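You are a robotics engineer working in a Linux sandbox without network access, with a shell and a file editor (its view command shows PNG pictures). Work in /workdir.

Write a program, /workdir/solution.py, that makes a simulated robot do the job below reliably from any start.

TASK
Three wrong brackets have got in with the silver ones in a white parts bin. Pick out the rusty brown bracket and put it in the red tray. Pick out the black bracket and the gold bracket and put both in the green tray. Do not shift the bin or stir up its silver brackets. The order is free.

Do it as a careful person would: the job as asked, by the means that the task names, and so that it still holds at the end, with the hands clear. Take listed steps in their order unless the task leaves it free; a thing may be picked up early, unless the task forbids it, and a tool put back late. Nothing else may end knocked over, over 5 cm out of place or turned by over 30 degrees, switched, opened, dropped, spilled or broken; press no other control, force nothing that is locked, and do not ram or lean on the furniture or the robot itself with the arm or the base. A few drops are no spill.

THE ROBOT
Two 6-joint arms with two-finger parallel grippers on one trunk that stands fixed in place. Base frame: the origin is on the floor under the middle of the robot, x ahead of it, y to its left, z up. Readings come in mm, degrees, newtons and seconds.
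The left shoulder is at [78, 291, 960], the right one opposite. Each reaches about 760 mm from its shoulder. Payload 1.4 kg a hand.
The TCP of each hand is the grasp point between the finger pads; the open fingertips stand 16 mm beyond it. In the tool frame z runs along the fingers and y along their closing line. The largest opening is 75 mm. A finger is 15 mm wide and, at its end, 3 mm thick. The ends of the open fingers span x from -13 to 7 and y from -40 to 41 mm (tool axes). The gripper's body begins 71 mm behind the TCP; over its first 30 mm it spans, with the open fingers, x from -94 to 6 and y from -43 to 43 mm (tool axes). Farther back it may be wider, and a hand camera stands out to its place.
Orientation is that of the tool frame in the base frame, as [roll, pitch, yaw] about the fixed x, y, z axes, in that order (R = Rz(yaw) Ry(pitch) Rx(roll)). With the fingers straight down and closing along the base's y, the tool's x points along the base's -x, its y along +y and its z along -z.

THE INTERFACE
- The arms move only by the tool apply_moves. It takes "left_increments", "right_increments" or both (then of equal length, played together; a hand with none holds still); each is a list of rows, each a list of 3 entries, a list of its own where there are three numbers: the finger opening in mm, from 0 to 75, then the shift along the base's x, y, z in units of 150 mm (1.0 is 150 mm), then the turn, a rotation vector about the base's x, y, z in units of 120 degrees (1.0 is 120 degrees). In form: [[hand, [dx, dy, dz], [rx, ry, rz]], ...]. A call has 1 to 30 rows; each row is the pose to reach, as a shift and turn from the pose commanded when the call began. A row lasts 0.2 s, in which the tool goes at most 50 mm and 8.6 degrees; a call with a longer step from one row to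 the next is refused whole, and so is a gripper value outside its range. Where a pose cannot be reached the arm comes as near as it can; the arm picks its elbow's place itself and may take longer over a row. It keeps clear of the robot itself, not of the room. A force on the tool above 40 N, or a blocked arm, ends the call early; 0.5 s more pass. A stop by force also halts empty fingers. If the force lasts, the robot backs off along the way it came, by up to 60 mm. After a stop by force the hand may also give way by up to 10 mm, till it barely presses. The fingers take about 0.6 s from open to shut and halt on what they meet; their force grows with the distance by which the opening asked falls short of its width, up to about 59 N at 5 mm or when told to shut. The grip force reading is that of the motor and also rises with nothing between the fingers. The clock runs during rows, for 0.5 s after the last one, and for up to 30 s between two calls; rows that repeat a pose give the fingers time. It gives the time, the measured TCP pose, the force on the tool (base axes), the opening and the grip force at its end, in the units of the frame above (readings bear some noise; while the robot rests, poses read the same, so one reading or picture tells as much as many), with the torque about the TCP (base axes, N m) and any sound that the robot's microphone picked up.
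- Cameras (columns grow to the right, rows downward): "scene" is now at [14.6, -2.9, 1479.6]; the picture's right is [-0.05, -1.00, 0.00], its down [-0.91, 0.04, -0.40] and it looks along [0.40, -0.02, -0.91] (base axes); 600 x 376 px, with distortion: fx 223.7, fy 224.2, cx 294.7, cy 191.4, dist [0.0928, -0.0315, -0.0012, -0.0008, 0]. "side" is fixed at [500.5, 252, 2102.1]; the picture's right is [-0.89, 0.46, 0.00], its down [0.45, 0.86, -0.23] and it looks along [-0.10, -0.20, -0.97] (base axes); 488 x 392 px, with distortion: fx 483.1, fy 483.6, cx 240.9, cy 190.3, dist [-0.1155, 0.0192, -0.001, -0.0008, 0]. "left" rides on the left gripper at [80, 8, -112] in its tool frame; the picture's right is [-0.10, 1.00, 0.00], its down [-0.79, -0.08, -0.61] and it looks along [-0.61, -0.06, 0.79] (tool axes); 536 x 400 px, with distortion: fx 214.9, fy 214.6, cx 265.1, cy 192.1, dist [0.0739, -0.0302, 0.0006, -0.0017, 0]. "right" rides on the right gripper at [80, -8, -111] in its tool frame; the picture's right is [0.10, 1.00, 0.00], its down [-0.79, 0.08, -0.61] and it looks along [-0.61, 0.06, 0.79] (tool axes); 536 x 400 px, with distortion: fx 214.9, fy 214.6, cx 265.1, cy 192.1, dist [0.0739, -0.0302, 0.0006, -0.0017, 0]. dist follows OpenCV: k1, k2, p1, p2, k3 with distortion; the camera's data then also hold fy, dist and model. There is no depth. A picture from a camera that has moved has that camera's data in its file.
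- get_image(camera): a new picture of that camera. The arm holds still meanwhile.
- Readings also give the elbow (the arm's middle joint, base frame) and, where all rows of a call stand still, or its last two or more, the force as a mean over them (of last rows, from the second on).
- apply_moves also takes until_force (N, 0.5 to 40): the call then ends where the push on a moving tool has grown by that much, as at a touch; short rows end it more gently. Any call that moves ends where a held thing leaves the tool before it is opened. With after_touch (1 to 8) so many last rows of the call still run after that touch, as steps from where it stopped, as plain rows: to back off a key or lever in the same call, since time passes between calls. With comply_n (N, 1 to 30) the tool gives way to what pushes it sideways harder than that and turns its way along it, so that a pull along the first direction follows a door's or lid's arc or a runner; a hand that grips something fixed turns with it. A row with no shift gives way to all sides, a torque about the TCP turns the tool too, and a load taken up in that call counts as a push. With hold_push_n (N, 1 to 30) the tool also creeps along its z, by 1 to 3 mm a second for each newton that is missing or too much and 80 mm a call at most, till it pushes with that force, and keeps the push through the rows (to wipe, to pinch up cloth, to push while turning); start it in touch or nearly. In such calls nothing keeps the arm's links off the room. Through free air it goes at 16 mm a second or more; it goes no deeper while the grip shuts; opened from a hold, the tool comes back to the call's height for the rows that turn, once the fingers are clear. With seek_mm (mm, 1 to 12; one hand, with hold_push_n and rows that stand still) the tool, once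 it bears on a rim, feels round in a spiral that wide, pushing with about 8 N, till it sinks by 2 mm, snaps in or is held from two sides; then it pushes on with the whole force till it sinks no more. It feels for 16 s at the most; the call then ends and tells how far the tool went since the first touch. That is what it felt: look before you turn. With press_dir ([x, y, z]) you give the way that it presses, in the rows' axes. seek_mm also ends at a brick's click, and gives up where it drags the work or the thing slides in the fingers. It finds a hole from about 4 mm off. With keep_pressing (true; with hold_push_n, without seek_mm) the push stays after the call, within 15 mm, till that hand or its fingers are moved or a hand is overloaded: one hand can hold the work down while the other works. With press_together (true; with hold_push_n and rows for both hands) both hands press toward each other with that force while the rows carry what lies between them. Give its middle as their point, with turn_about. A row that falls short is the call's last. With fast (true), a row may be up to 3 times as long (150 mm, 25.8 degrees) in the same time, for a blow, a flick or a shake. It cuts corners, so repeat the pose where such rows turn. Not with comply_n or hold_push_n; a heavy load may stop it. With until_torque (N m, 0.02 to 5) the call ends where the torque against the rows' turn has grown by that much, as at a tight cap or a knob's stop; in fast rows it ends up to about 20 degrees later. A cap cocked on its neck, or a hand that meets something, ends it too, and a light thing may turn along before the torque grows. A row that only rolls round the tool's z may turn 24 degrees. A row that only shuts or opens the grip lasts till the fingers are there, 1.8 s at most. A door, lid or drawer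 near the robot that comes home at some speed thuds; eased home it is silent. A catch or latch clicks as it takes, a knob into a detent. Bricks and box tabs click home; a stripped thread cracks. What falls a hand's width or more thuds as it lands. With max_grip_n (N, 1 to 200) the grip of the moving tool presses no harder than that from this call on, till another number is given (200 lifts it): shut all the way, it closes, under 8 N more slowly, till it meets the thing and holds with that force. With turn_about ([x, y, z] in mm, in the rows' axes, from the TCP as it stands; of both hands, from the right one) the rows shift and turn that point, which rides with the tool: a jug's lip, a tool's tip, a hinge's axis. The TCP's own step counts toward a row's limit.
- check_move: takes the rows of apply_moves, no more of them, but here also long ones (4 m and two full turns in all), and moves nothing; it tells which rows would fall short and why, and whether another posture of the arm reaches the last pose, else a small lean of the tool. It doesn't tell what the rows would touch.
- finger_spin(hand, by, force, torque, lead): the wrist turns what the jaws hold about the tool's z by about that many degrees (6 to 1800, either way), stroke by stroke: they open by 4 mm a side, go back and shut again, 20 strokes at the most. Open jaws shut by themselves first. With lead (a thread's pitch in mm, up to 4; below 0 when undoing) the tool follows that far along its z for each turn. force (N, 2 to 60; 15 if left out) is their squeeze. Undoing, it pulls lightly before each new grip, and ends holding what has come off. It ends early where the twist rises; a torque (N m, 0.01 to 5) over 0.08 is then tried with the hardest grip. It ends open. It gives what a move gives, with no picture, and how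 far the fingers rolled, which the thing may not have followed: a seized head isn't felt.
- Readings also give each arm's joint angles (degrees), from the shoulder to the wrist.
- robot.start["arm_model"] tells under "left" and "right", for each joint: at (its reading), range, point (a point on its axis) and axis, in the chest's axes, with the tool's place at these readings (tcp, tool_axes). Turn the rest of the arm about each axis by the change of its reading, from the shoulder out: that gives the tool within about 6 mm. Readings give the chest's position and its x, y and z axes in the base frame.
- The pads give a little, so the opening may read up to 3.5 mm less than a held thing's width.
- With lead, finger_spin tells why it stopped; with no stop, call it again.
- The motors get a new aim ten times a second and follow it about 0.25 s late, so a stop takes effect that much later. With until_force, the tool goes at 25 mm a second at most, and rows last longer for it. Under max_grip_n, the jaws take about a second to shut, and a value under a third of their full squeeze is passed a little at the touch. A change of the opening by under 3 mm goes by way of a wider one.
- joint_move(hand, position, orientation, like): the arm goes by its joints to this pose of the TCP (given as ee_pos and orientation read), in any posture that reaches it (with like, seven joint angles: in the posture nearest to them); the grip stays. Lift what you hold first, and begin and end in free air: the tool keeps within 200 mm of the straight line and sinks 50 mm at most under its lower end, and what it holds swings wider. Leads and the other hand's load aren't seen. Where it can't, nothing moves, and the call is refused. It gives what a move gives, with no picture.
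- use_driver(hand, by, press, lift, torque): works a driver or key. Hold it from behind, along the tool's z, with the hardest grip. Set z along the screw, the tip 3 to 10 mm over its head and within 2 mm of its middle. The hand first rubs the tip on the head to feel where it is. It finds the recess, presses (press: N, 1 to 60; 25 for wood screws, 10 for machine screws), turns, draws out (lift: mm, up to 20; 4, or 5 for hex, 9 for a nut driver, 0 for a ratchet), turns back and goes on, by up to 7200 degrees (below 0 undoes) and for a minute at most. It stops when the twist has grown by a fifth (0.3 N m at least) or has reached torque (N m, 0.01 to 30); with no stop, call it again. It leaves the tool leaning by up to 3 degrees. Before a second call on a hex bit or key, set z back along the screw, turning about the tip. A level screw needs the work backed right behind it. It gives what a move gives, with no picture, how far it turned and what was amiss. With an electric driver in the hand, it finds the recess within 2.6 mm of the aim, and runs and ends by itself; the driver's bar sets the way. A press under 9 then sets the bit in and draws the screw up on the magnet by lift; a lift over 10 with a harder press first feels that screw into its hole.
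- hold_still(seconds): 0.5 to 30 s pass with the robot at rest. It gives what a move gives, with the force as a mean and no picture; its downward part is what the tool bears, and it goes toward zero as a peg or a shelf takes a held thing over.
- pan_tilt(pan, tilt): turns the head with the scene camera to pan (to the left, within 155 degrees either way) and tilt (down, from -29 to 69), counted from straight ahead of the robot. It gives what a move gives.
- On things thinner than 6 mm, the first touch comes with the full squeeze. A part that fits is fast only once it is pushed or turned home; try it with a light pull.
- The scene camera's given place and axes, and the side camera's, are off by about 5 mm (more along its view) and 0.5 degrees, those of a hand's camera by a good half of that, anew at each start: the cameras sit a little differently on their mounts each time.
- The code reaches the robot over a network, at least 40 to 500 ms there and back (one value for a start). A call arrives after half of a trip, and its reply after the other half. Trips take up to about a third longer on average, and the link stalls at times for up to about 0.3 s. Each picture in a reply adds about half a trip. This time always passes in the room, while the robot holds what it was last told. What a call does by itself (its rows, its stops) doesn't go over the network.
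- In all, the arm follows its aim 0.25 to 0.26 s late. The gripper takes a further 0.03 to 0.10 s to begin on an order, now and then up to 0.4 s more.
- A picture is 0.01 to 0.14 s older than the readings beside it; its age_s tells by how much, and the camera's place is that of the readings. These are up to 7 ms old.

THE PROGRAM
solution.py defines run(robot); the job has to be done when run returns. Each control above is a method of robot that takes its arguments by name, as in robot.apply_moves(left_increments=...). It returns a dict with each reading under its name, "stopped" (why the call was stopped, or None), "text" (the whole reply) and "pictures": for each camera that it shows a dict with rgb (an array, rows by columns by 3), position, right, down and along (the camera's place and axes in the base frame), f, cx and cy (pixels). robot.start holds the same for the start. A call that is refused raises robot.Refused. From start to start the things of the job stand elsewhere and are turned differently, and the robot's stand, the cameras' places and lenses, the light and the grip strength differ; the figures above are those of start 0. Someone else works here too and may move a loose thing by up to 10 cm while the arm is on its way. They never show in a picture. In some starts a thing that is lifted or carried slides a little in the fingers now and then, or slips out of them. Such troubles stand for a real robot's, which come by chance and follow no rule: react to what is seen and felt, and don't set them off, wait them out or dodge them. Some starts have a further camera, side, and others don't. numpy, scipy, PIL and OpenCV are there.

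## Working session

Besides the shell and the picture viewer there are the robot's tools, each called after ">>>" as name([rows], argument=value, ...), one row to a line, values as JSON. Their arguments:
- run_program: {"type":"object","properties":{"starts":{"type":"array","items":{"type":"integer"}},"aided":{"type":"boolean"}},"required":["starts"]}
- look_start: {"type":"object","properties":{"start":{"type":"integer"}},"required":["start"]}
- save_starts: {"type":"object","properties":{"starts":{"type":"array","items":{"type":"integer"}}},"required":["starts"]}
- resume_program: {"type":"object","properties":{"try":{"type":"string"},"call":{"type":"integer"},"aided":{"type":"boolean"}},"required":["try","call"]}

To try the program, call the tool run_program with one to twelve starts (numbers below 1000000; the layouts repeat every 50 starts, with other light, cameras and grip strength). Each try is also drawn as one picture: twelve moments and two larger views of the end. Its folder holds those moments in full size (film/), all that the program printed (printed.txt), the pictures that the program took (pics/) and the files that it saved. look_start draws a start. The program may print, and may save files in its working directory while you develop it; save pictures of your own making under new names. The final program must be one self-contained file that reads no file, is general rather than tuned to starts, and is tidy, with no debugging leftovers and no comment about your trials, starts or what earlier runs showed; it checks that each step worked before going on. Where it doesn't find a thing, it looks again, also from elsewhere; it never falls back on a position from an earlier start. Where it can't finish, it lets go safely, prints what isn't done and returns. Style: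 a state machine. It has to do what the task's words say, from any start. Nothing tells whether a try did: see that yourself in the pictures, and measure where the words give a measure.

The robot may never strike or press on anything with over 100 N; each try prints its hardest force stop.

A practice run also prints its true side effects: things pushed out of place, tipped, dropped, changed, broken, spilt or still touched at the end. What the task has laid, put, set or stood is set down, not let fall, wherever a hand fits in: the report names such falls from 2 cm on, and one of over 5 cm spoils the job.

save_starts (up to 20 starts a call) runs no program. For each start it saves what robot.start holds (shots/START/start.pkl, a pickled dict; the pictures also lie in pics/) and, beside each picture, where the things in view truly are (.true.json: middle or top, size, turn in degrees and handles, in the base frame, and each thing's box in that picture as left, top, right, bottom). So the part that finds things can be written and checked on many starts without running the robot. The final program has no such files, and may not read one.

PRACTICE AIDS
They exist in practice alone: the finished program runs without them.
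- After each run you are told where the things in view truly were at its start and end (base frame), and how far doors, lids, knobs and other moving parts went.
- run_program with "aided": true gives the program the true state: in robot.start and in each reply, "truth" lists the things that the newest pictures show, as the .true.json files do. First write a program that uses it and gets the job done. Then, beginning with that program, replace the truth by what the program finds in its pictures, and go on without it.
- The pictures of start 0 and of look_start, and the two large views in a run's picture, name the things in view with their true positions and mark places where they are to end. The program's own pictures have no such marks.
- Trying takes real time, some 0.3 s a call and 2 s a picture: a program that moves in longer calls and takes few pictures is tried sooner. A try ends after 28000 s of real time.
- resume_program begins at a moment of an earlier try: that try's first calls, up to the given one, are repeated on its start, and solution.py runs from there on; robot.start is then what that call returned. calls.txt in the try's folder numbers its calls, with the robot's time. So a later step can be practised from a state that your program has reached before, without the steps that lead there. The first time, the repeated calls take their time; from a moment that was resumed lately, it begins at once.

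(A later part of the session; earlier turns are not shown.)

View /workdir/dev/m.png

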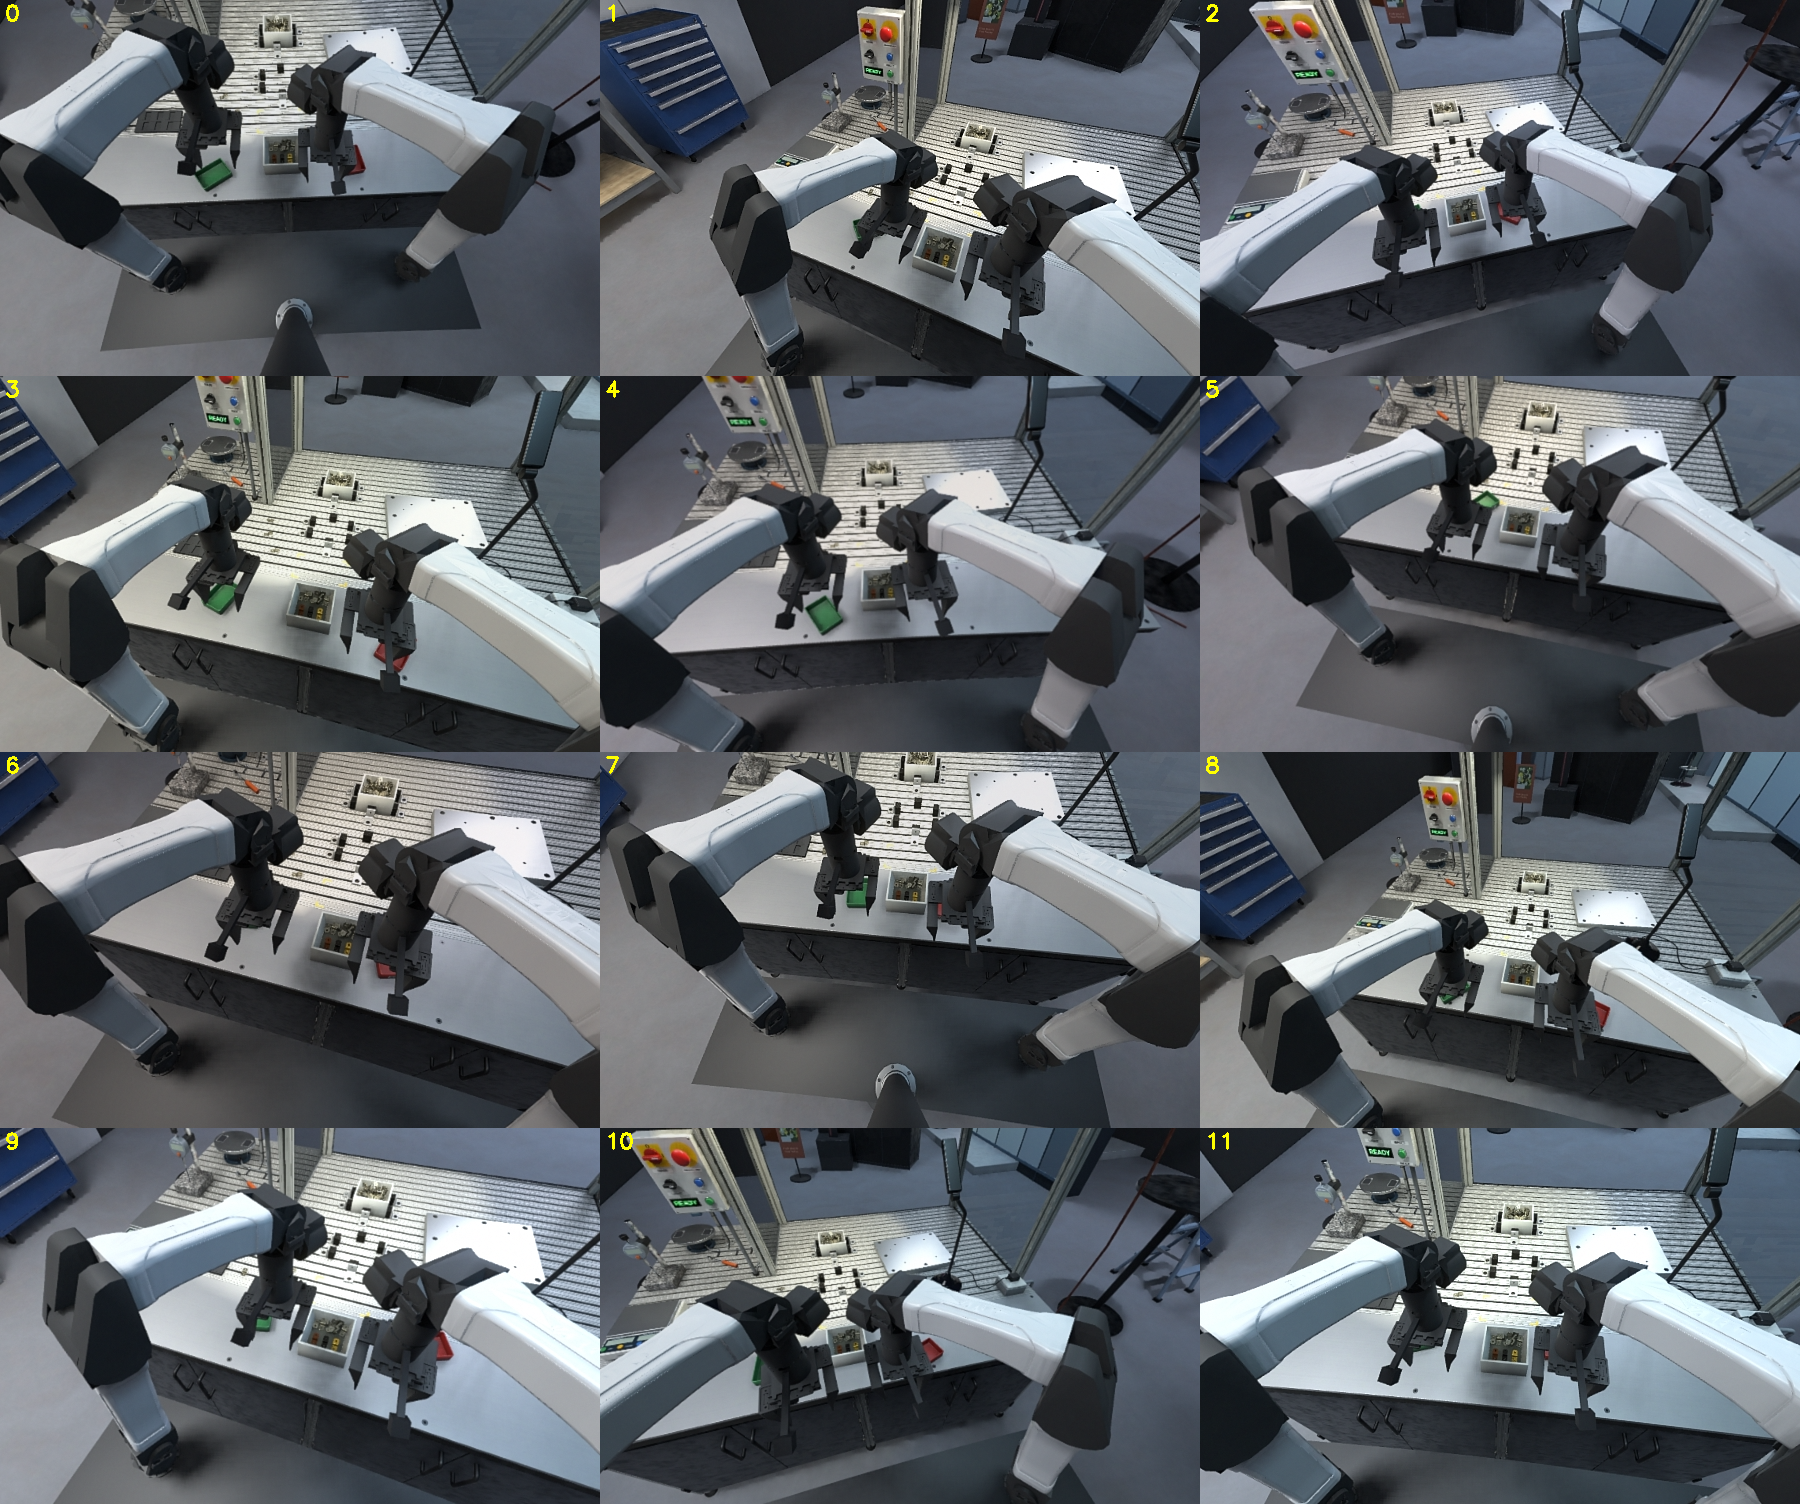

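```bash
cd /workdir; cat > dev/m2.py <<'E'
import pickle, cv2, numpy as np, json
ims=[]
for s in [0,1,3,9,11,28]:
    st=pickle.load(open(f'shots/{s}/start.pkl','rb'))
    row=[]
    for c in ['scene','side']:
        im=st['pictures'][c]['rgb'][:,:,::-1].copy()
        t=[t for t in json.load(open(f'shots/{s}/pics/000_{c}.true.json'))['things'] if t['name']=='white parts bin']
        b=t[0]['box'];cx=(b[0]+b[2])//2;cy=(b[1]+b[3])//2
        row.append(cv2.resize(im[cy-40:cy+40,cx-40:cx+40],(400,400),interpolation=cv2.INTER_CUBIC))
    ims.append(np.hstack(row))
cv2.imwrite('dev/m.png',np.vstack([np.hstack(ims[i:i+2]) for i in range(0,6,2)]))
st=pickle.load(open(f'shots/28/start.pkl','rb'))
ims=[cv2.resize(p['rgb'][:,:,::-1],(700,500)) for p in st['pictures'].values()]
cv2.imwrite('dev/m2.png',np.vstack([np.hstack(ims[:2]),np.hstack(ims[2:])]))
for s in range(30):
    st=pickle.load(open(f'shots/{s}/start.pkl','rb'))
    print(s,[(c,p['rgb'].shape[:2],p['f']) for c,p in st['pictures'].items()], st['pictures']['side']['position'], st['left_orientation'])
E
python3 dev/m2.py
```

```text
0 [('scene', (376, 600), 223.7), ('right', (400, 536), 214.9), ('left', (400, 536), 214.9), ('side', (392, 488), 483.1)] [ 500.5  252.  2102.1] [180.0, 0.5, 179.9]
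1 [('scene', (376, 600), 250.6), ('right', (400, 536), 214.9), ('left', (400, 536), 214.9), ('side', (392, 488), 483.1)] [ 611.5  325.  2098. ] [-179.0, 0.5, 179.9]
2 [('scene', (376, 600), 233.0), ('right', (400, 536), 214.9), ('left', (400, 536), 214.9), ('side', (392, 488), 392.8)] [ 553.3 -113.5 1706.2] [-179.1, 0.4, 179.8]
3 [('scene', (376, 600), 265.0), ('right', (400, 536), 214.9), ('left', (400, 536), 214.9), ('side', (392, 488), 483.1)] [ 367.   129.5 1789.6] [180.0, 0.3, -180.0]
4 [('scene', (376, 600), 242.9), ('right', (400, 536), 214.9), ('left', (400, 536), 214.9), ('side', (392, 488), 483.1)] [ 482.6  150.9 1737.6] [179.7, 0.3, 179.9]
5 [('scene', (376, 600), 233.6), ('right', (400, 536), 214.9), ('left', (400, 536), 214.9), ('side', (392, 488), 446.8)] [ 726.4 -112.1 1701.9] [179.7, 0.3, 179.9]
6 [('scene', (376, 600), 298.8), ('right', (400, 536), 214.9), ('left', (400, 536), 214.9), ('side', (392, 488), 419.2)] [ 479.9 -164.4 1716.1] [179.5, -0.1, 179.8]
7 [('scene', (376, 600), 244.0), ('right', (400, 536), 214.9), ('left', (400, 536), 214.9), ('side', (392, 488), 483.1)] [ 571.2  115.3 1667.5] [-179.5, -0.1, 179.7]
8 [('scene', (376, 600), 233.7), ('right', (400, 536), 214.9), ('left', (400, 536), 214.9), ('side', (392, 488), 483.1)] [ 472.1   61.7 2128.6] [179.8, 0.3, 179.9]
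9 [('scene', (376, 600), 297.4), ('right', (400, 536), 214.9), ('left', (400, 536), 214.9), ('side', (392, 488), 332.9)] [ 426.    74.2 1793. ] [-179.3, 0.1, 179.6]
10 [('scene', (376, 600), 242.8), ('right', (400, 536), 214.9), ('left', (400, 536), 214.9), ('side', (392, 488), 333.3)] [ 312.3 -141.2 1755.6] [-179.8, -0.3, 179.9]
11 [('scene', (376, 600), 278.8), ('right', (400, 536), 214.9), ('left', (400, 536), 214.9), ('side', (392, 488), 483.1)] [ 495.1  250.  2108. ] [-179.7, 0.0, 179.9]
12 [('scene', (376, 600), 290.3), ('right', (400, 536), 214.9), ('left', (400, 536), 214.9), ('side', (392, 488), 414.3)] [ 431.2   30.3 1770.8] [179.8, 0.2, 179.9]
13 [('scene', (376, 600), 292.0), ('right', (400, 536), 214.9), ('left', (400, 536), 214.9), ('side', (392, 488), 429.2)] [ 416.2  -65.9 1712.1] [-179.4, 0.0, 179.8]
14 [('scene', (376, 600), 225.6), ('right', (400, 536), 214.9), ('left', (400, 536), 214.9), ('side', (392, 488), 382.7)] [ 472.5   45.4 1702.1] [-180.0, 0.4, 179.9]
15 [('scene', (376, 600), 236.9), ('right', (400, 536), 214.9), ('left', (400, 536), 214.9), ('side', (392, 488), 382.8)] [ 458.2  214.7 1722.7] [-179.2, 0.4, 179.8]
16 [('scene', (376, 600), 302.0), ('right', (400, 536), 214.9), ('left', (400, 536), 214.9), ('side', (392, 488), 483.1)] [ 500.4  191.3 1772.8] [-179.9, 0.1, -179.9]
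17 [('scene', (376, 600), 236.5), ('right', (400, 536), 214.9), ('left', (400, 536), 214.9), ('side', (392, 488), 406.3)] [ 430.6 -233.3 1710.3] [-180.0, 0.4, 179.9]
18 [('scene', (376, 600), 267.3), ('right', (400, 536), 214.9), ('left', (400, 536), 214.9), ('side', (392, 488), 446.6)] [ 535.    89.2 1712.3] [180.0, 0.4, 179.8]
19 [('scene', (376, 600), 304.3), ('right', (400, 536), 214.9), ('left', (400, 536), 214.9), ('side', (392, 488), 376.8)] [ 433.1  -89.5 1791.4] [179.8, 0.5, 179.9]
20 [('scene', (376, 600), 288.7), ('right', (400, 536), 214.9), ('left', (400, 536), 214.9), ('side', (392, 488), 483.1)] [ 7.2290e+02 -8.0000e-01  2.0482e+03] [-179.5, 0.0, 179.9]
21 [('scene', (376, 600), 270.4), ('right', (400, 536), 214.9), ('left', (400, 536), 214.9), ('side', (392, 488), 483.1)] [ 601.5  154.  2060.3] [-179.2, 0.6, 180.0]
22 [('scene', (376, 600), 232.9), ('right', (400, 536), 214.9), ('left', (400, 536), 214.9), ('side', (392, 488), 483.1)] [ 455.7   48.  1767.6] [-179.8, 0.6, 180.0]
23 [('scene', (376, 600), 251.1), ('right', (400, 536), 214.9), ('left', (400, 536), 214.9), ('side', (392, 488), 483.1)] [ 444.4  -51.  2080.9] [-180.0, -0.7, 179.8]
24 [('scene', (376, 600), 240.4), ('right', (400, 536), 214.9), ('left', (400, 536), 214.9), ('side', (392, 488), 472.6)] [ 495.2  173.  1802.3] [-179.7, -0.2, 179.9]
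25 [('scene', (376, 600), 247.7), ('right', (400, 536), 214.9), ('left', (400, 536), 214.9), ('side', (392, 488), 458.1)] [ 403.4  164.7 1758.3] [-179.8, 0.0, 180.0]
26 [('scene', (376, 600), 296.0), ('right', (400, 536), 214.9), ('left', (400, 536), 214.9), ('side', (392, 488), 401.4)] [ 476.6  296.6 1704.9] [179.9, 0.2, 179.9]
27 [('scene', (376, 600), 243.7), ('right', (400, 536), 214.9), ('left', (400, 536), 214.9), ('side', (392, 488), 448.8)] [ 615.   -30.9 1734.9] [-179.5, -0.1, 179.8]
28 [('scene', (376, 600), 251.1), ('right', (400, 536), 214.9), ('left', (400, 536), 214.9), ('side', (392, 488), 312.5)] [ 120.6 -184.6 1807. ] [-179.6, 0.1, 179.4]
29 [('scene', (376, 600), 234.3), ('right', (400, 536), 214.9), ('left', (400, 536), 214.9), ('side', (392, 488), 399.0)] [ 493.7  -69.5 1723. ] [179.8, 0.5, 179.9]
```

View /workdir/dev/m.png

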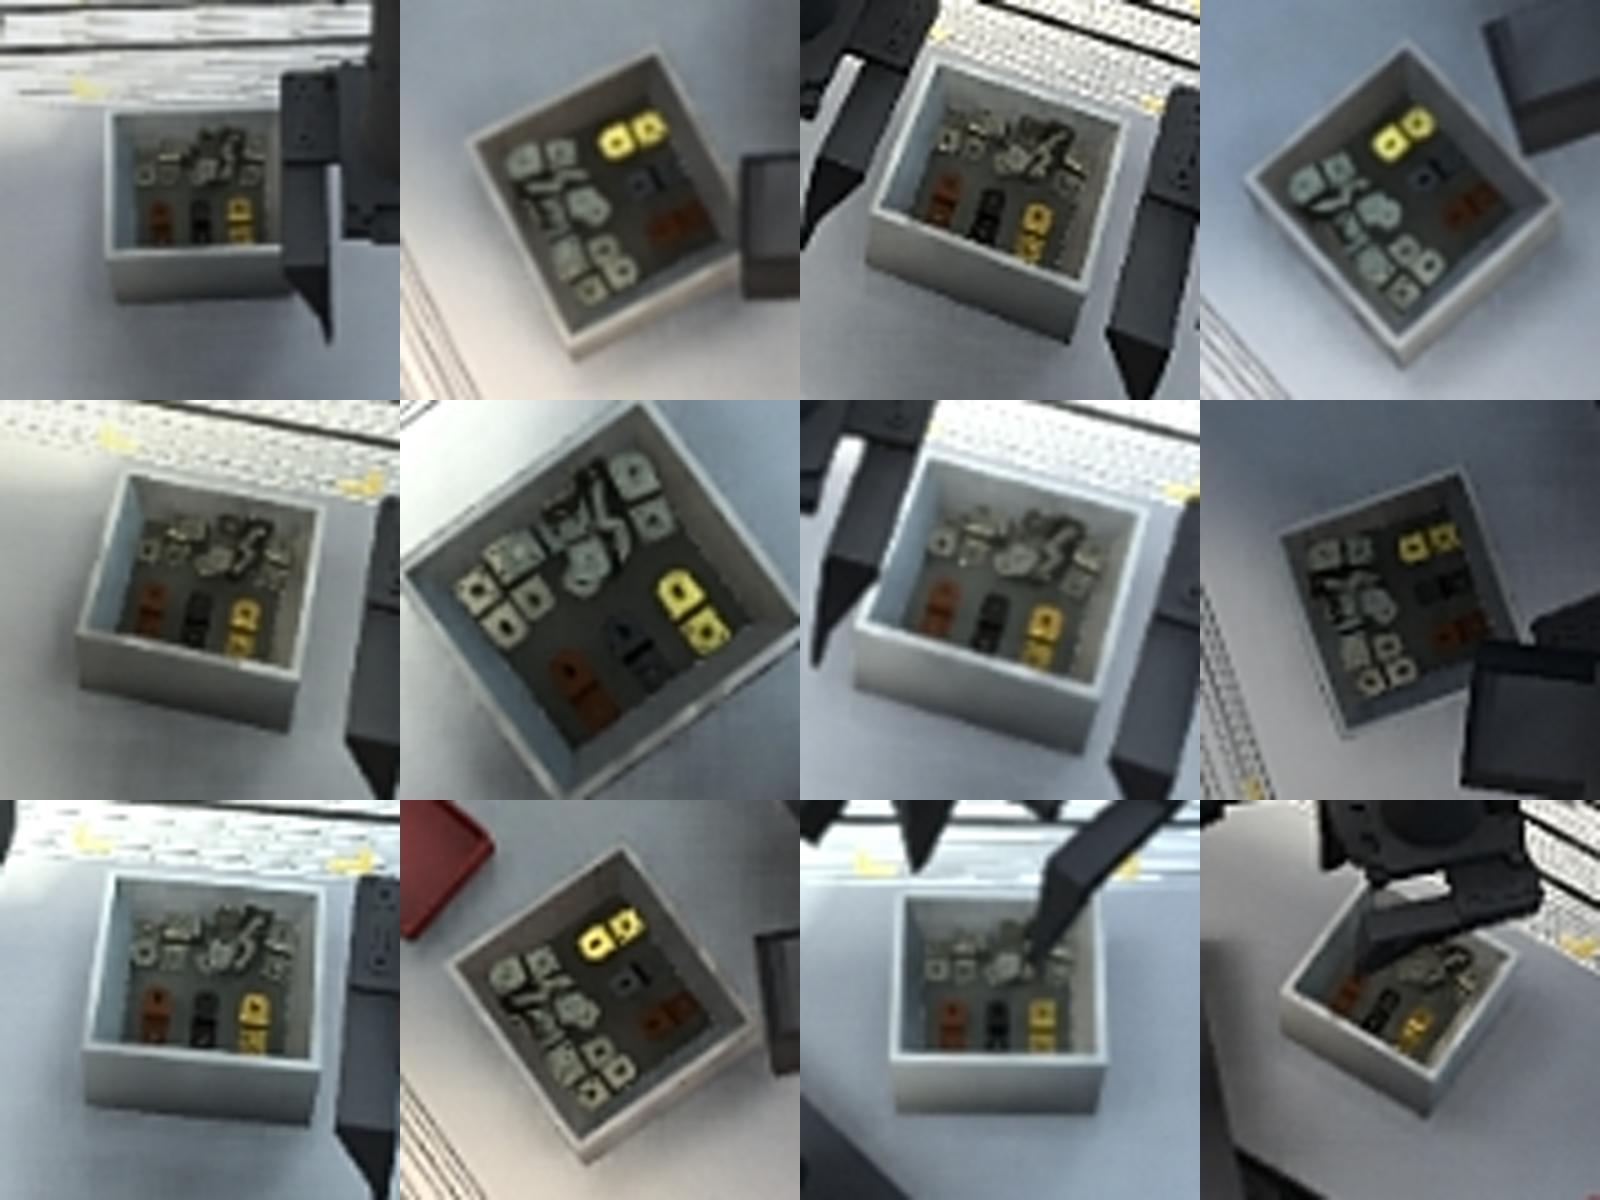

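View /workdir/dev/m2.png

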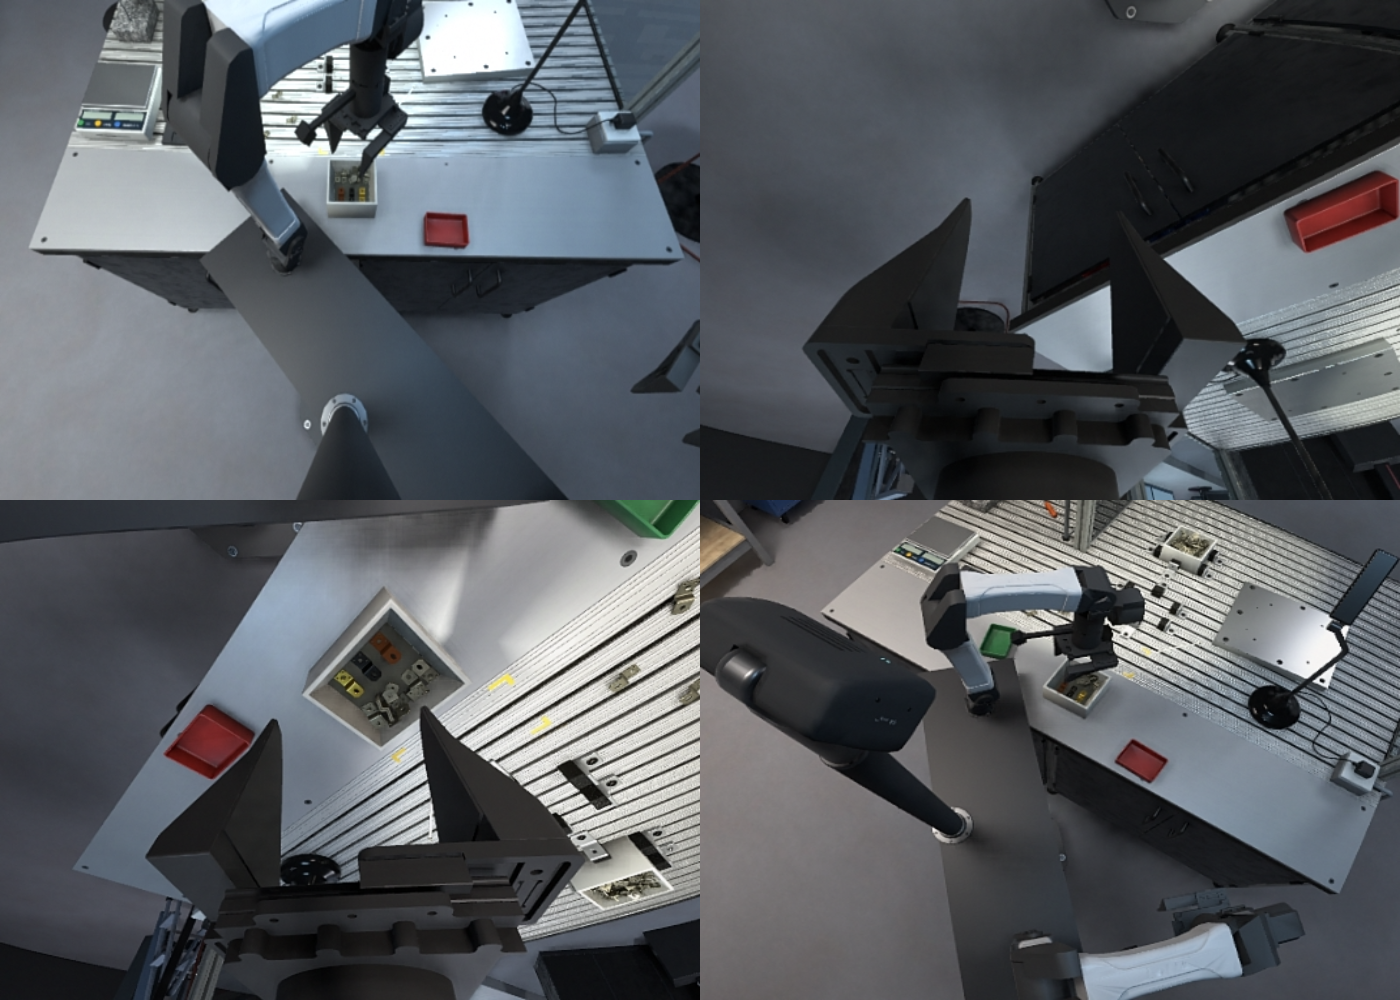

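>>> save_starts(starts=[30,31,32,33,34,35,36,37,38,39])

```text
shots/30: start.pkl, pics/000_scene.true.json, pics/000_right.true.json, pics/000_left.true.json, pics/000_side.true.json
shots/31: start.pkl, pics/000_scene.true.json, pics/000_right.true.json, pics/000_left.true.json, pics/000_side.true.json
shots/32: start.pkl, pics/000_scene.true.json, pics/000_right.true.json, pics/000_left.true.json, pics/000_side.true.json
shots/33: start.pkl, pics/000_scene.true.json, pics/000_right.true.json, pics/000_left.true.json, pics/000_side.true.json
shots/34: start.pkl, pics/000_scene.true.json, pics/000_right.true.json, pics/000_left.true.json, pics/000_side.true.json
shots/35: start.pkl, pics/000_scene.true.json, pics/000_right.true.json, pics/000_left.true.json, pics/000_side.true.json
shots/36: start.pkl, pics/000_scene.true.json, pics/000_right.true.json, pics/000_left.true.json, pics/000_side.true.json
shots/37: start.pkl, pics/000_scene.true.json, pics/000_right.true.json, pics/000_left.true.json, pics/000_side.true.json
shots/38: start.pkl, pics/000_scene.true.json, pics/000_right.true.json, pics/000_left.true.json, pics/000_side.true.json
shots/39: start.pkl, pics/000_scene.true.json, pics/000_right.true.json, pics/000_left.true.json, pics/000_side.true.json
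```

```bash
cd /workdir; cat > solution.py <<'E'
import numpy as np, pickle, time
from scipy.spatial.transform import Rotation as Rot
LOG=[]
def pose(r,h): return np.array(r[h+'_ee_pos']), Rot.from_euler('xyz',r[h+'_orientation'],degrees=True)
def down(yaw): return Rot.from_euler('xyz',[180,0,180+yaw],degrees=True)
class A:
    def __init__(s,robot): s.r=robot; s.last=robot.start; s.grip={'left':75,'right':75}
    def go(s,h,p,R,g=None,speed=35,hold=1,**kw):
        p0,R0=pose(s.last,h); d=np.array(p)-p0; rv=(R*R0.inv()).as_rotvec(degrees=True)
        return s.step(h,d,rv,g,speed,hold,**kw)
    def step(s,h,d,rv=(0,0,0),g=None,speed=35,hold=1,**kw):
        d=np.array(d,float); rv=np.array(rv,float)
        if g is not None: s.grip[h]=g
        n=int(max(1,np.ceil(np.linalg.norm(d)/speed),np.ceil(np.linalg.norm(rv)/7)))
        rows=[[s.grip[h],list(d*min(1,(i+1)/n)/150),list(rv*min(1,(i+1)/n)/120)] for i in range(n+hold)]
        p0,_=pose(s.last,h)
        t=time.time()
        s.last=s.r.apply_moves(**{h+'_increments':rows},**kw)
        l=s.last
        print(h,'cmd',d.round(1),rv.round(1),'moved',(pose(l,h)[0]-p0).round(1),'at',l[h+'_ee_pos'],l[h+'_orientation'],'F',l[h+'_contact_force'],'w',l[h+'_grip_width'],l['stopped'],list(l['pictures']),round(time.time()-t,1),l['clock'])
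        return s.last
    def pic(s,c,tag):
        r=s.r.get_image(camera=c); s.last=r if 'left_ee_pos' in r else s.last
        LOG.append((tag,c,r,{k:v for k,v in s.last.items() if k!='pictures'})); return r
def run(robot):
    a=A(robot)
    T={t['name']:t for t in robot.start['truth']}
    b=np.array(T['black bracket']['centre'])
    a.go('right',[250,-420,1000],down(0))
    print(a.last['text'])
    r=a.pic('scene','s'); print(r.keys(), r['text'])
    for z,g in [(960,75),(920,75),(920,24),(920,0),(890,24),(870,24)]:
        for i in range(2): a.go('left',[b[0],b[1],z],down(0),g,hold=3)
        a.pic('left',f'z{z}g{g}')
    for ax in range(3):
        for sg in (1,-1):
            for i in range(4):
                d=np.zeros(3); d[ax]=sg*1.5
                a.step('left',d)
    a.pic('left','end')
    a.go('left',[b[0],b[1],960],down(0),24)
    t=np.array(T['pass tray']['centre'])
    for z in (960,900,860):
        for i in range(2): a.go('left',[t[0],t[1],z],down(0),14,hold=3)
        a.pic('left',f'tray{z}')
    a.go('left',[250,420,1000],down(0))
    a.pic('scene','s2')
    pickle.dump(LOG,open('log.pkl','wb'))
E
python3 - <<'E'
import sys,pickle; sys.path.insert(0,'/workdir/dev')
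import os; os.chdir('/workdir')
E
```

```text
(no output)
```

>>> run_program(starts=[0], aided=true)

```text
start 0: the program ran to its end; ended at 57 s after 57 calls; force stops 0; side effects: none; picture: runs/004_start0/film.png
truly, at the start (base frame, mm): black bracket middle [426.0, 20.0, 824.0], turned 0.0 degrees; pass tray middle [391.0, 257.0, 794.0], turned 125.0 degrees; yellow zinc bracket middle [426.0, -7.0, 824.0], turned 0.0 degrees; rusty bracket middle [426.0, 47.0, 824.0], turned 0.0 degrees; reject tray middle [428.0, -223.0, 794.0], turned 8.0 degrees; steel bracket middle [474.0, -19.0, 826.0], turned -13.0 degrees; steel bracket middle [473.0, -2.0, 829.0], turned 153.0 degrees; steel bracket middle [472.0, 1.0, 829.0], turned 153.0 degrees; steel bracket middle [474.0, 57.0, 824.0], turned -179.0 degrees; white parts bin middle [450.0, 20.0, 813.0], turned -90.0 degrees; steel bracket middle [475.0, 12.0, 827.0], turned 165.0 degrees; steel bracket middle [478.0, 41.0, 824.0], turned 177.0 degrees; steel bracket middle [492.0, 3.0, 831.0], turned 85.0 degrees; steel bracket middle [485.0, 26.0, 826.0], turned -93.0 degrees; steel bracket middle [621.0, 274.0, 784.0], turned -26.0 degrees; steel bracket middle [621.0, 340.0, 783.0], turned 8.0 degrees
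truly, at the end (base frame, mm): black bracket middle [426.0, 20.0, 824.0], turned 0.0 degrees; pass tray middle [391.0, 257.0, 794.0], turned 125.0 degrees; yellow zinc bracket middle [426.0, -7.0, 824.0], turned 0.0 degrees; rusty bracket middle [426.0, 47.0, 824.0], turned 0.0 degrees; reject tray middle [428.0, -223.0, 794.0], turned 8.0 degrees; steel bracket middle [621.0, 340.0, 783.0], turned 8.0 degrees; pocket tray middle [632.0, 480.0, 784.0], turned -90.0 degrees
, 179.8] F [-6.2, 4.3, -0.6] w 24.1 None [] 0.6 34.1
left cmd [0.  0.  1.5] [0. 0. 0.] moved [ 2.1 -1.   1.5] at [415.5, 27.8, 873.5] [178.2, -2.7, 179.8] F [-6.1, 4.4, -0.8] w 24.1 None [] 0.5 35.1
left cmd [0.  0.  1.5] [0. 0. 0.] moved [ 2.5 -2.2  0.7] at [418.0, 25.6, 874.2] [178.5, -2.1, 179.8] F [-6.9, 5.6, -2.3] w 24.1 None [] 0.5 36.1
left cmd [0.  0.  1.5] [0. 0. 0.] moved [0.1 0.  0.1] at [418.1, 25.6, 874.3] [178.5, -2.1, 179.8] F [-5.6, 2.8, -0.5] w 24.1 None [] 0.5 37.1
left cmd [0.  0.  1.5] [0. 0. 0.] moved [ 2.1 -1.   2.4] at [420.2, 24.6, 876.7] [178.9, -1.6, 179.7] F [-7.3, 6.2, -2.0] w 24.1 None [] 0.5 38.1
left cmd [ 0.   0.  -1.5] [0. 0. 0.] moved [-0.1 -0.4 -0.7] at [420.1, 24.2, 876.0] [178.9, -1.7, 179.7] F [-3.8, 2.6, -1.1] w 24.1 None [] 0.7 39.1
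left cmd [ 0.   0.  -1.5] [0. 0. 0.] moved [-0.4  0.5 -0.8] at [419.7, 24.7, 875.2] [178.8, -1.8, 179.7] F [-0.7, 0.8, 1.1] w 24.1 None [] 0.5 40.1
left cmd [ 0.   0.  -1.5] [0. 0. 0.] moved [-1.4  0.8 -1.6] at [418.3, 25.5, 873.6] [178.5, -2.2, 179.7] F [0.5, 0.3, 1.5] w 24.1 None [] 0.5 41.1
left cmd [ 0.   0.  -1.5] [0. 0. 0.] moved [-1.   0.4 -1.5] at [417.3, 25.9, 872.1] [178.3, -2.4, 179.7] F [0.5, 0.7, 0.6] w 24.1 None [] 0.5 42.1
left cmd [ 8.7 -5.9 87.9] [-1.7 -2.4  0.3] moved [ 16.4 -11.2  22.9] at [433.7, 14.7, 895.0] [-178.3, 2.3, 179.8] F [1.7, -1.0, -1.3] w 24.1 None [] 0.6 43.2
left cmd [-42.7 242.3  65. ] [1.7 2.3 0.2] moved [-60.6 255.4  64.1] at [373.1, 270.1, 959.1] [176.7, -5.0, -179.7] F [1.3, 0.4, 0.1] w 14.1 None [] 1.4 46.0
left cmd [ 17.9 -13.1   0.9] [-3.3 -5.  -0.2] moved [ 15.3 -10.9  -1.5] at [388.4, 259.2, 957.6] [179.4, -1.0, -179.9] F [-0.9, 0.6, -1.9] w 14.1 None [] 0.6 47.4
left cmd [  2.6  -2.2 -57.6] [-0.6 -1.  -0.1] moved [  6.2  -3.4 -50.9] at [394.6, 255.8, 906.7] [-179.7, 1.8, 180.0] F [1.6, -0.2, 0.7] w 14.1 None [] 0.7 49.2
left cmd [-3.6  1.2 -6.7] [0.3 1.8 0. ] moved [-3.8  0.6 -5.8] at [390.8, 256.4, 900.9] [-179.9, 0.4, 179.9] F [-1.8, 1.9, 1.4] w 14.1 None [] 0.7 50.6
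left cmd [  0.2   0.6 -40.9] [0.1 0.4 0.1] moved [  0.7   0.  -39.9] at [391.5, 256.4, 861.0] [179.9, -0.4, 180.0] F [-0.5, 0.0, 1.4] w 14.1 None [] 0.8 52.3
left cmd [-0.5  0.6 -1. ] [-0.1 -0.4  0. ] moved [-3.1  0.4 -4.9] at [388.4, 256.8, 856.1] [-179.8, -0.7, 180.0] F [0.4, 0.2, -0.3] w 14.1 None [] 0.6 53.7
left cmd [-138.4  163.2  143.9] [ 0.2 -0.7 -0. ] moved [-139.9  163.7  140.3] at [248.5, 420.5, 996.4] [179.9, -1.0, -179.7] F [0.4, -0.1, -1.4] w 14.1 None [] 1.1 56.5
```

```bash
cd /workdir; ls runs/004_start0 runs/004_start0/*/; cat runs/004_start0/printed.txt | cut -c1-260; head -5 runs/004_start0/calls.txt; ls
```

```text
runs/004_start0:
calls.txt
film
film.png
log.pkl
pics
printed.txt
solution.py

runs/004_start0/film/:
00_0s.png
01_3s.png
02_9s.png
03_15s.png
04_20s.png
05_26s.png
06_38s.png
07_43s.png
08_49s.png
09_57s.png
10_57s.png
11_57s.png

runs/004_start0/pics/:
000_left.json
000_left.png
000_right.json
000_right.png
000_scene.json
000_scene.png
000_side.json
000_side.png
002_scene.json
002_scene.png
005_left.json
005_left.png
008_left.json
008_left.png
012_left.json
012_left.png
015_left.json
015_left.png
019_left.json
019_left.png
022_left.json
022_left.png
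051_left.json
051_left.png
056_left.json
056_left.png
060_left.json
060_left.png
063_left.json
063_left.png
066_scene.json
066_scene.png
right cmd [  -9.8 -340.5    0.4] [-0.5 -0.2 -0.2] moved [ -11.7 -340.9   -0.4] at [248.1, -420.4, 999.2] [-179.7, -0.4, 179.8] F [-3.1, 1.7, -2.5] w 75.1 None [] 1.4 2.8
clock: 2.8
left_ee_pos: [293.7, 160.9, 1023.9]
left_orientation: [180.0, 0.5, 179.9]
left_contact_force: [0.1, -0.2, 0.3]
left_torque: [-0.03, -0.02, 0.03]
left_grip_width: 74.7
left_grip_force: 0.1
left_joint angles: [26.8, 8.7, 0.0, 85.1, 85.7, 90.3, 26.6]
left_elbow: [112.2, 272.9, 1222.1]
right_ee_pos: [248.1, -420.4, 999.2]
right_orientation: [-179.7, -0.4, 179.8]
right_contact_force: [-3.1, 1.7, -2.5]
right_torque: [-0.01, 0.01, -0.04]
right_grip_width: 75.1
right_grip_force: 0.0
right_joint angles: [-27.2, -2.0, 0.0, 102.2, 80.0, 90.4, -27.0]
right_elbow: [71.0, -305.3, 1224.0]
right joints allow a turn about the tool's z of: [160.0, -90.0]
chest position: [0.2, 0.1, 960.2]
chest axes: [[1.0, 0.0, 0.0], [0.0, 1.0, 0.0], [0.0, 0.0, 1.0]]
head pan, tilt: [-2.8, 66.1]
dict_keys(['stopped', 'text', 'taken', 'truth', 'pictures']) taken
left cmd [ 132.3 -140.9  -63.9] [0.  0.5 0.1] moved [ 95.8 -96.4 -44.1] at [389.5, 64.5, 979.8] [-178.4, 2.8, 179.8] F [-4.8, 3.7, -4.2] w 74.7 None [] 0.8 4.6
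left cmd [ 36.5 -44.5 -19.8] [1.6 2.8 0.2] moved [ 2.  -2.7 -1.4] at [391.5, 61.8, 978.4] [-178.3, 3.0, 179.8] F [-4.9, 4.0, -2.4] w 74.7 None [] 0.5 5.4
left cmd [ 34.5 -41.8 -58.4] [1.7 3.  0.2] moved [ 18.8 -19.9 -26.2] at [410.3, 41.9, 952.2] [-178.1, 3.0, -180.0] F [-7.3, 5.2, -4.0] w 74.7 None [] 0.6 6.5
left cmd [ 15.7 -21.9 -32.2] [1.9 3.  0. ] moved [  0.2  -3.4 -10.9] at [410.5, 38.5, 941.3] [-178.5, 1.9, 179.9] F [-5.7, 5.9, -4.3] w 74.7 None [] 0.5 7.3
left cmd [ 15.5 -18.5 -21.3] [1.5 1.9 0.1] moved [ 4.7 -4.9 -3.8] at [415.2, 33.6, 937.5] [-178.2, 2.4, -179.8] F [0.0, 1.6, -0.9] w 23.7 None [] 0.7 8.8
left cmd [ 10.8 -13.6 -17.5] [ 1.8  2.4 -0.2] moved [ 0.4 -0.7 -2.5] at [415.6, 32.9, 935.0] [-178.3, 2.2, -179.8] F [-8.1, 6.0, -4.6] w 23.7 None [] 0.6 9.6
left cmd [ 10.4 -12.9 -15. ] [ 1.7  2.2 -0.2] moved [ 0.4 -2.  -2.4] at [416.0, 30.9, 932.6] [-178.5, 2.3, -179.9] F [-7.0, 5.6, -2.9] w 0.0 None [] 0.9 11.1
left cmd [ 10.  -10.9 -12.6] [ 1.5  2.3 -0.1] moved [ 4.  -2.8 -3.7] at [420.0, 28.1, 928.9] [-178.2, 2.6, -179.9] F [-7.7, 6.4, -4.3] w 0.0 None [] 0.5 11.9
left cmd [  6.   -8.1 -38.9] [ 1.8  2.6 -0.1] moved [  7.1  -8.2 -39. ] at [427.1, 19.9, 889.9] [-179.5, 0.6, 179.9] F [-8.7, 5.8, -2.6] w 24.1 None [] 1.0 13.6
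left cmd [-1.1  0.1  0.1] [0.5 0.6 0.1] moved [-2.2  0.3 -2.4] at [424.9, 20.2, 887.5] [-179.8, 0.1, -179.8] F [-7.2, 5.3, -3.1] w 24.1 None [] 0.8 15.0
left cmd [  1.1  -0.2 -17.5] [ 0.2  0.1 -0.2] moved [ -2.    1.4 -13.3] at [422.9, 21.6, 874.2] [179.0, -1.2, -179.8] F [-0.4, 0.7, -0.7] w 24.1 None [] 0.7 16.6
left cmd [ 3.1 -1.6 -4.2] [-1.  -1.2 -0.2] moved [-11.1   7.6 -12.5] at [411.8, 29.2, 861.7] [177.1, -4.2, -179.9] F [5.8, -3.9, 0.3] w 24.1 None [] 0.7 17.9
left cmd [1.5 0.  0. ] [0. 0. 0.] moved [ 4.5 -2.3  4.6] at [416.3, 26.9, 866.3] [177.9, -3.1, -179.9] F [-2.1, 1.8, -1.0] w 24.1 None [] 0.6 19.1
left cmd [1.5 0.  0. ] [0. 0. 0.] moved [ 4.7 -2.3  4.1] at [421.0, 24.6, 870.4] [178.6, -2.0, -179.9] F [-5.8, 3.9, -1.2] w 24.1 None [] 0.5 20.1
left cmd [1.5 0.  0. ] [0. 0. 0.] moved [ 3.4 -2.   0.3] at [424.4, 22.6, 870.7] [179.1, -1.4, -180.0] F [-7.9, 4.7, -1.2] w 24.1 None [] 0.7 21.1
left cmd [1.5 0.  0. ] [0. 0. 0.] moved [ 4.  -2.  -1.5] at [428.4, 20.6, 869.2] [179.4, -0.8, -180.0] F [-7.9, 5.2, -1.9] w 24.1 None [] 0.5 22.1
left cmd [-1.5  0.   0. ] [0. 0. 0.] moved [-2.6  0.8 -2.7] at [425.8, 21.4, 866.5] [179.0, -1.4, 180.0] F [1.8, -0.3, -0.6] w 24.1 None [] 0.5 23.1
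left cmd [-1.5  0.   0. ] [0. 0. 0.] moved [-6.6  3.8 -6.9] at [419.2, 25.2, 859.6] [177.9, -3.1, 179.9] F [-2.6, 3.8, -2.1] w 24.1 None [] 0.5 24.1
left cmd [-1.5  0.   0. ] [0. 0. 0.] moved [-3.2  1.4  0.8] at [416.0, 26.6, 860.4] [177.5, -3.6, 179.9] F [1.0, -1.5, -1.7] w 24.1 None [] 0.5 25.1
left cmd [-1.5  0.   0. ] [0. 0. 0.] moved [-2.   1.3  1.1] at [414.0, 27.9, 861.5] [177.4, -3.9, 179.9] F [5.6, -4.5, -0.6] w 24.1 None [] 0.5 26.1
left cmd [0.  1.5 0. ] [0. 0. 0.] moved [-2.   1.7 -0.1] at [412.0, 29.6, 861.4] [177.1, -4.3, 180.0] F [6.7, -4.9, -0.8] w 24.1 None [] 0.7 27.1
left cmd [0.  1.5 0. ] [0. 0. 0.] moved [-0.1  1.4  0.9] at [411.9, 31.0, 862.3] [177.0, -4.3, -179.9] F [5.9, -4.9, -0.1] w 24.1 None [] 0.5 28.1
left cmd [0.  1.5 0. ] [0. 0. 0.] moved [-0.5  1.1 -0.2] at [411.4, 32.1, 862.1] [177.0, -4.4, -179.9] F [6.2, -4.4, 1.1] w 24.1 None [] 0.5 29.1
left cmd [0.  1.5 0. ] [0. 0. 0.] moved [-1.3  1.4  0.1] at [410.1, 33.5, 862.2] [176.9, -4.5, 180.0] F [6.6, -5.3, 0.9] w 24.1 None [] 0.5 30.1
left cmd [ 0.  -1.5  0. ] [0. 0. 0.] moved [ 0.4 -0.4  1.2] at [410.5, 33.1, 863.4] [177.1, -4.3, -180.0] F [-2.6, 1.5, -1.6] w 24.1 None [] 0.5 31.1
left cmd [ 0.  -1.5  0. ] [0. 0. 0.] moved [ 1.5 -1.3  2.7] at [412.0, 31.8, 866.1] [177.4, -3.9, -180.0] F [-1.1, 1.0, 0.8] w 24.1 None [] 0.5 32.1
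left cmd [ 0.  -1.5  0. ] [0. 0. 0.] moved [ 1.3 -2.4  4.3] at [413.3, 29.4, 870.4] [177.7, -3.3, 179.8] F [-4.9, 3.4, 0.2] w 24.1 None [] 0.7 33.1
left cmd [ 0.  -1.5  0. ] [0. 0. 0.] moved [ 0.1 -0.6  1.6] at [413.4, 28.8, 872.0] [177.9, -3.2, 179.8] F [-6.2, 4.3, -0.6] w 24.1 None [] 0.6 34.1
left cmd [0.  0.  1.5] [0. 0. 0.] moved [ 2.1 -1.   1.5] at [415.5, 27.8, 873.5] [178.2, -2.7, 179.8] F [-6.1, 4.4, -0.8] w 24.1 None [] 0.5 35.1
left cmd [0.  0.  1.5] [0. 0. 0.] moved [ 2.5 -2.2  0.7] at [418.0, 25.6, 874.2] [178.5, -2.1, 179.8] F [-6.9, 5.6, -2.3] w 24.1 None [] 0.5 36.1
left cmd [0.  0.  1.5] [0. 0. 0.] moved [0.1 0.  0.1] at [418.1, 25.6, 874.3] [178.5, -2.1, 179.8] F [-5.6, 2.8, -0.5] w 24.1 None [] 0.5 37.1
left cmd [0.  0.  1.5] [0. 0. 0.] moved [ 2.1 -1.   2.4] at [420.2, 24.6, 876.7] [178.9, -1.6, 179.7] F [-7.3, 6.2, -2.0] w 24.1 None [] 0.5 38.1
left cmd [ 0.   0.  -1.5] [0. 0. 0.] moved [-0.1 -0.4 -0.7] at [420.1, 24.2, 876.0] [178.9, -1.7, 179.7] F [-3.8, 2.6, -1.1] w 24.1 None [] 0.7 39.1
left cmd [ 0.   0.  -1.5] [0. 0. 0.] moved [-0.4  0.5 -0.8] at [419.7, 24.7, 875.2] [178.8, -1.8, 179.7] F [-0.7, 0.8, 1.1] w 24.1 None [] 0.5 40.1
left cmd [ 0.   0.  -1.5] [0. 0. 0.] moved [-1.4  0.8 -1.6] at [418.3, 25.5, 873.6] [178.5, -2.2, 179.7] F [0.5, 0.3, 1.5] w 24.1 None [] 0.5 41.1
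left cmd [ 0.   0.  -1.5] [0. 0. 0.] moved [-1.   0.4 -1.5] at [417.3, 25.9, 872.1] [178.3, -2.4, 179.7] F [0.5, 0.7, 0.6] w 24.1 None [] 0.5 42.1
left cmd [ 8.7 -5.9 87.9] [-1.7 -2.4  0.3] moved [ 16.4 -11.2  22.9] at [433.7, 14.7, 895.0] [-178.3, 2.3, 179.8] F [1.7, -1.0, -1.3] w 24.1 None [] 0.6 43.2
left cmd [-42.7 242.3  65. ] [1.7 2.3 0.2] moved [-60.6 255.4  64.1] at [373.1, 270.1, 959.1] [176.7, -5.0, -179.7] F [1.3, 0.4, 0.1] w 14.1 None [] 1.4 46.0
left cmd [ 17.9 -13.1   0.9] [-3.3 -5.  -0.2] moved [ 15.3 -10.9  -1.5] at [388.4, 259.2, 957.6] [179.4, -1.0, -179.9] F [-0.9, 0.6, -1.9] w 14.1 None [] 0.6 47.4
left cmd [  2.6  -2.2 -57.6] [-0.6 -1.  -0.1] moved [  6.2  -3.4 -50.9] at [394.6, 255.8, 906.7] [-179.7, 1.8, 180.0] F [1.6, -0.2, 0.7] w 14.1 None [] 0.7 49.2
left cmd [-3.6  1.2 -6.7] [0.3 1.8 0. ] moved [-3.8  0.6 -5.8] at [390.8, 256.4, 900.9] [-179.9, 0.4, 179.9] F [-1.8, 1.9, 1.4] w 14.1 None [] 0.7 50.6
left cmd [  0.2   0.6 -40.9] [0.1 0.4 0.1] moved [  0.7   0.  -39.9] at [391.5, 256.4, 861.0] [179.9, -0.4, 180.0] F [-0.5, 0.0, 1.4] w 14.1 None [] 0.8 52.3
left cmd [-0.5  0.6 -1. ] [-0.1 -0.4  0. ] moved [-3.1  0.4 -4.9] at [388.4, 256.8, 856.1] [-179.8, -0.7, 180.0] F [0.4, 0.2, -0.3] w 14.1 None [] 0.6 53.7
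left cmd [-138.4  163.2  143.9] [ 0.2 -0.7 -0. ] moved [-139.9  163.7  140.3] at [248.5, 420.5, 996.4] [179.9, -1.0, -179.7] F [0.4, -0.1, -1.4] w 14.1 None [] 1.1 56.5
1 2.8 s apply_moves
2 2.9 s get_image
3 4.6 s apply_moves
4 5.4 s apply_moves
5 5.5 s get_image
dev
pics
runs
shots
solution.py
start0
```

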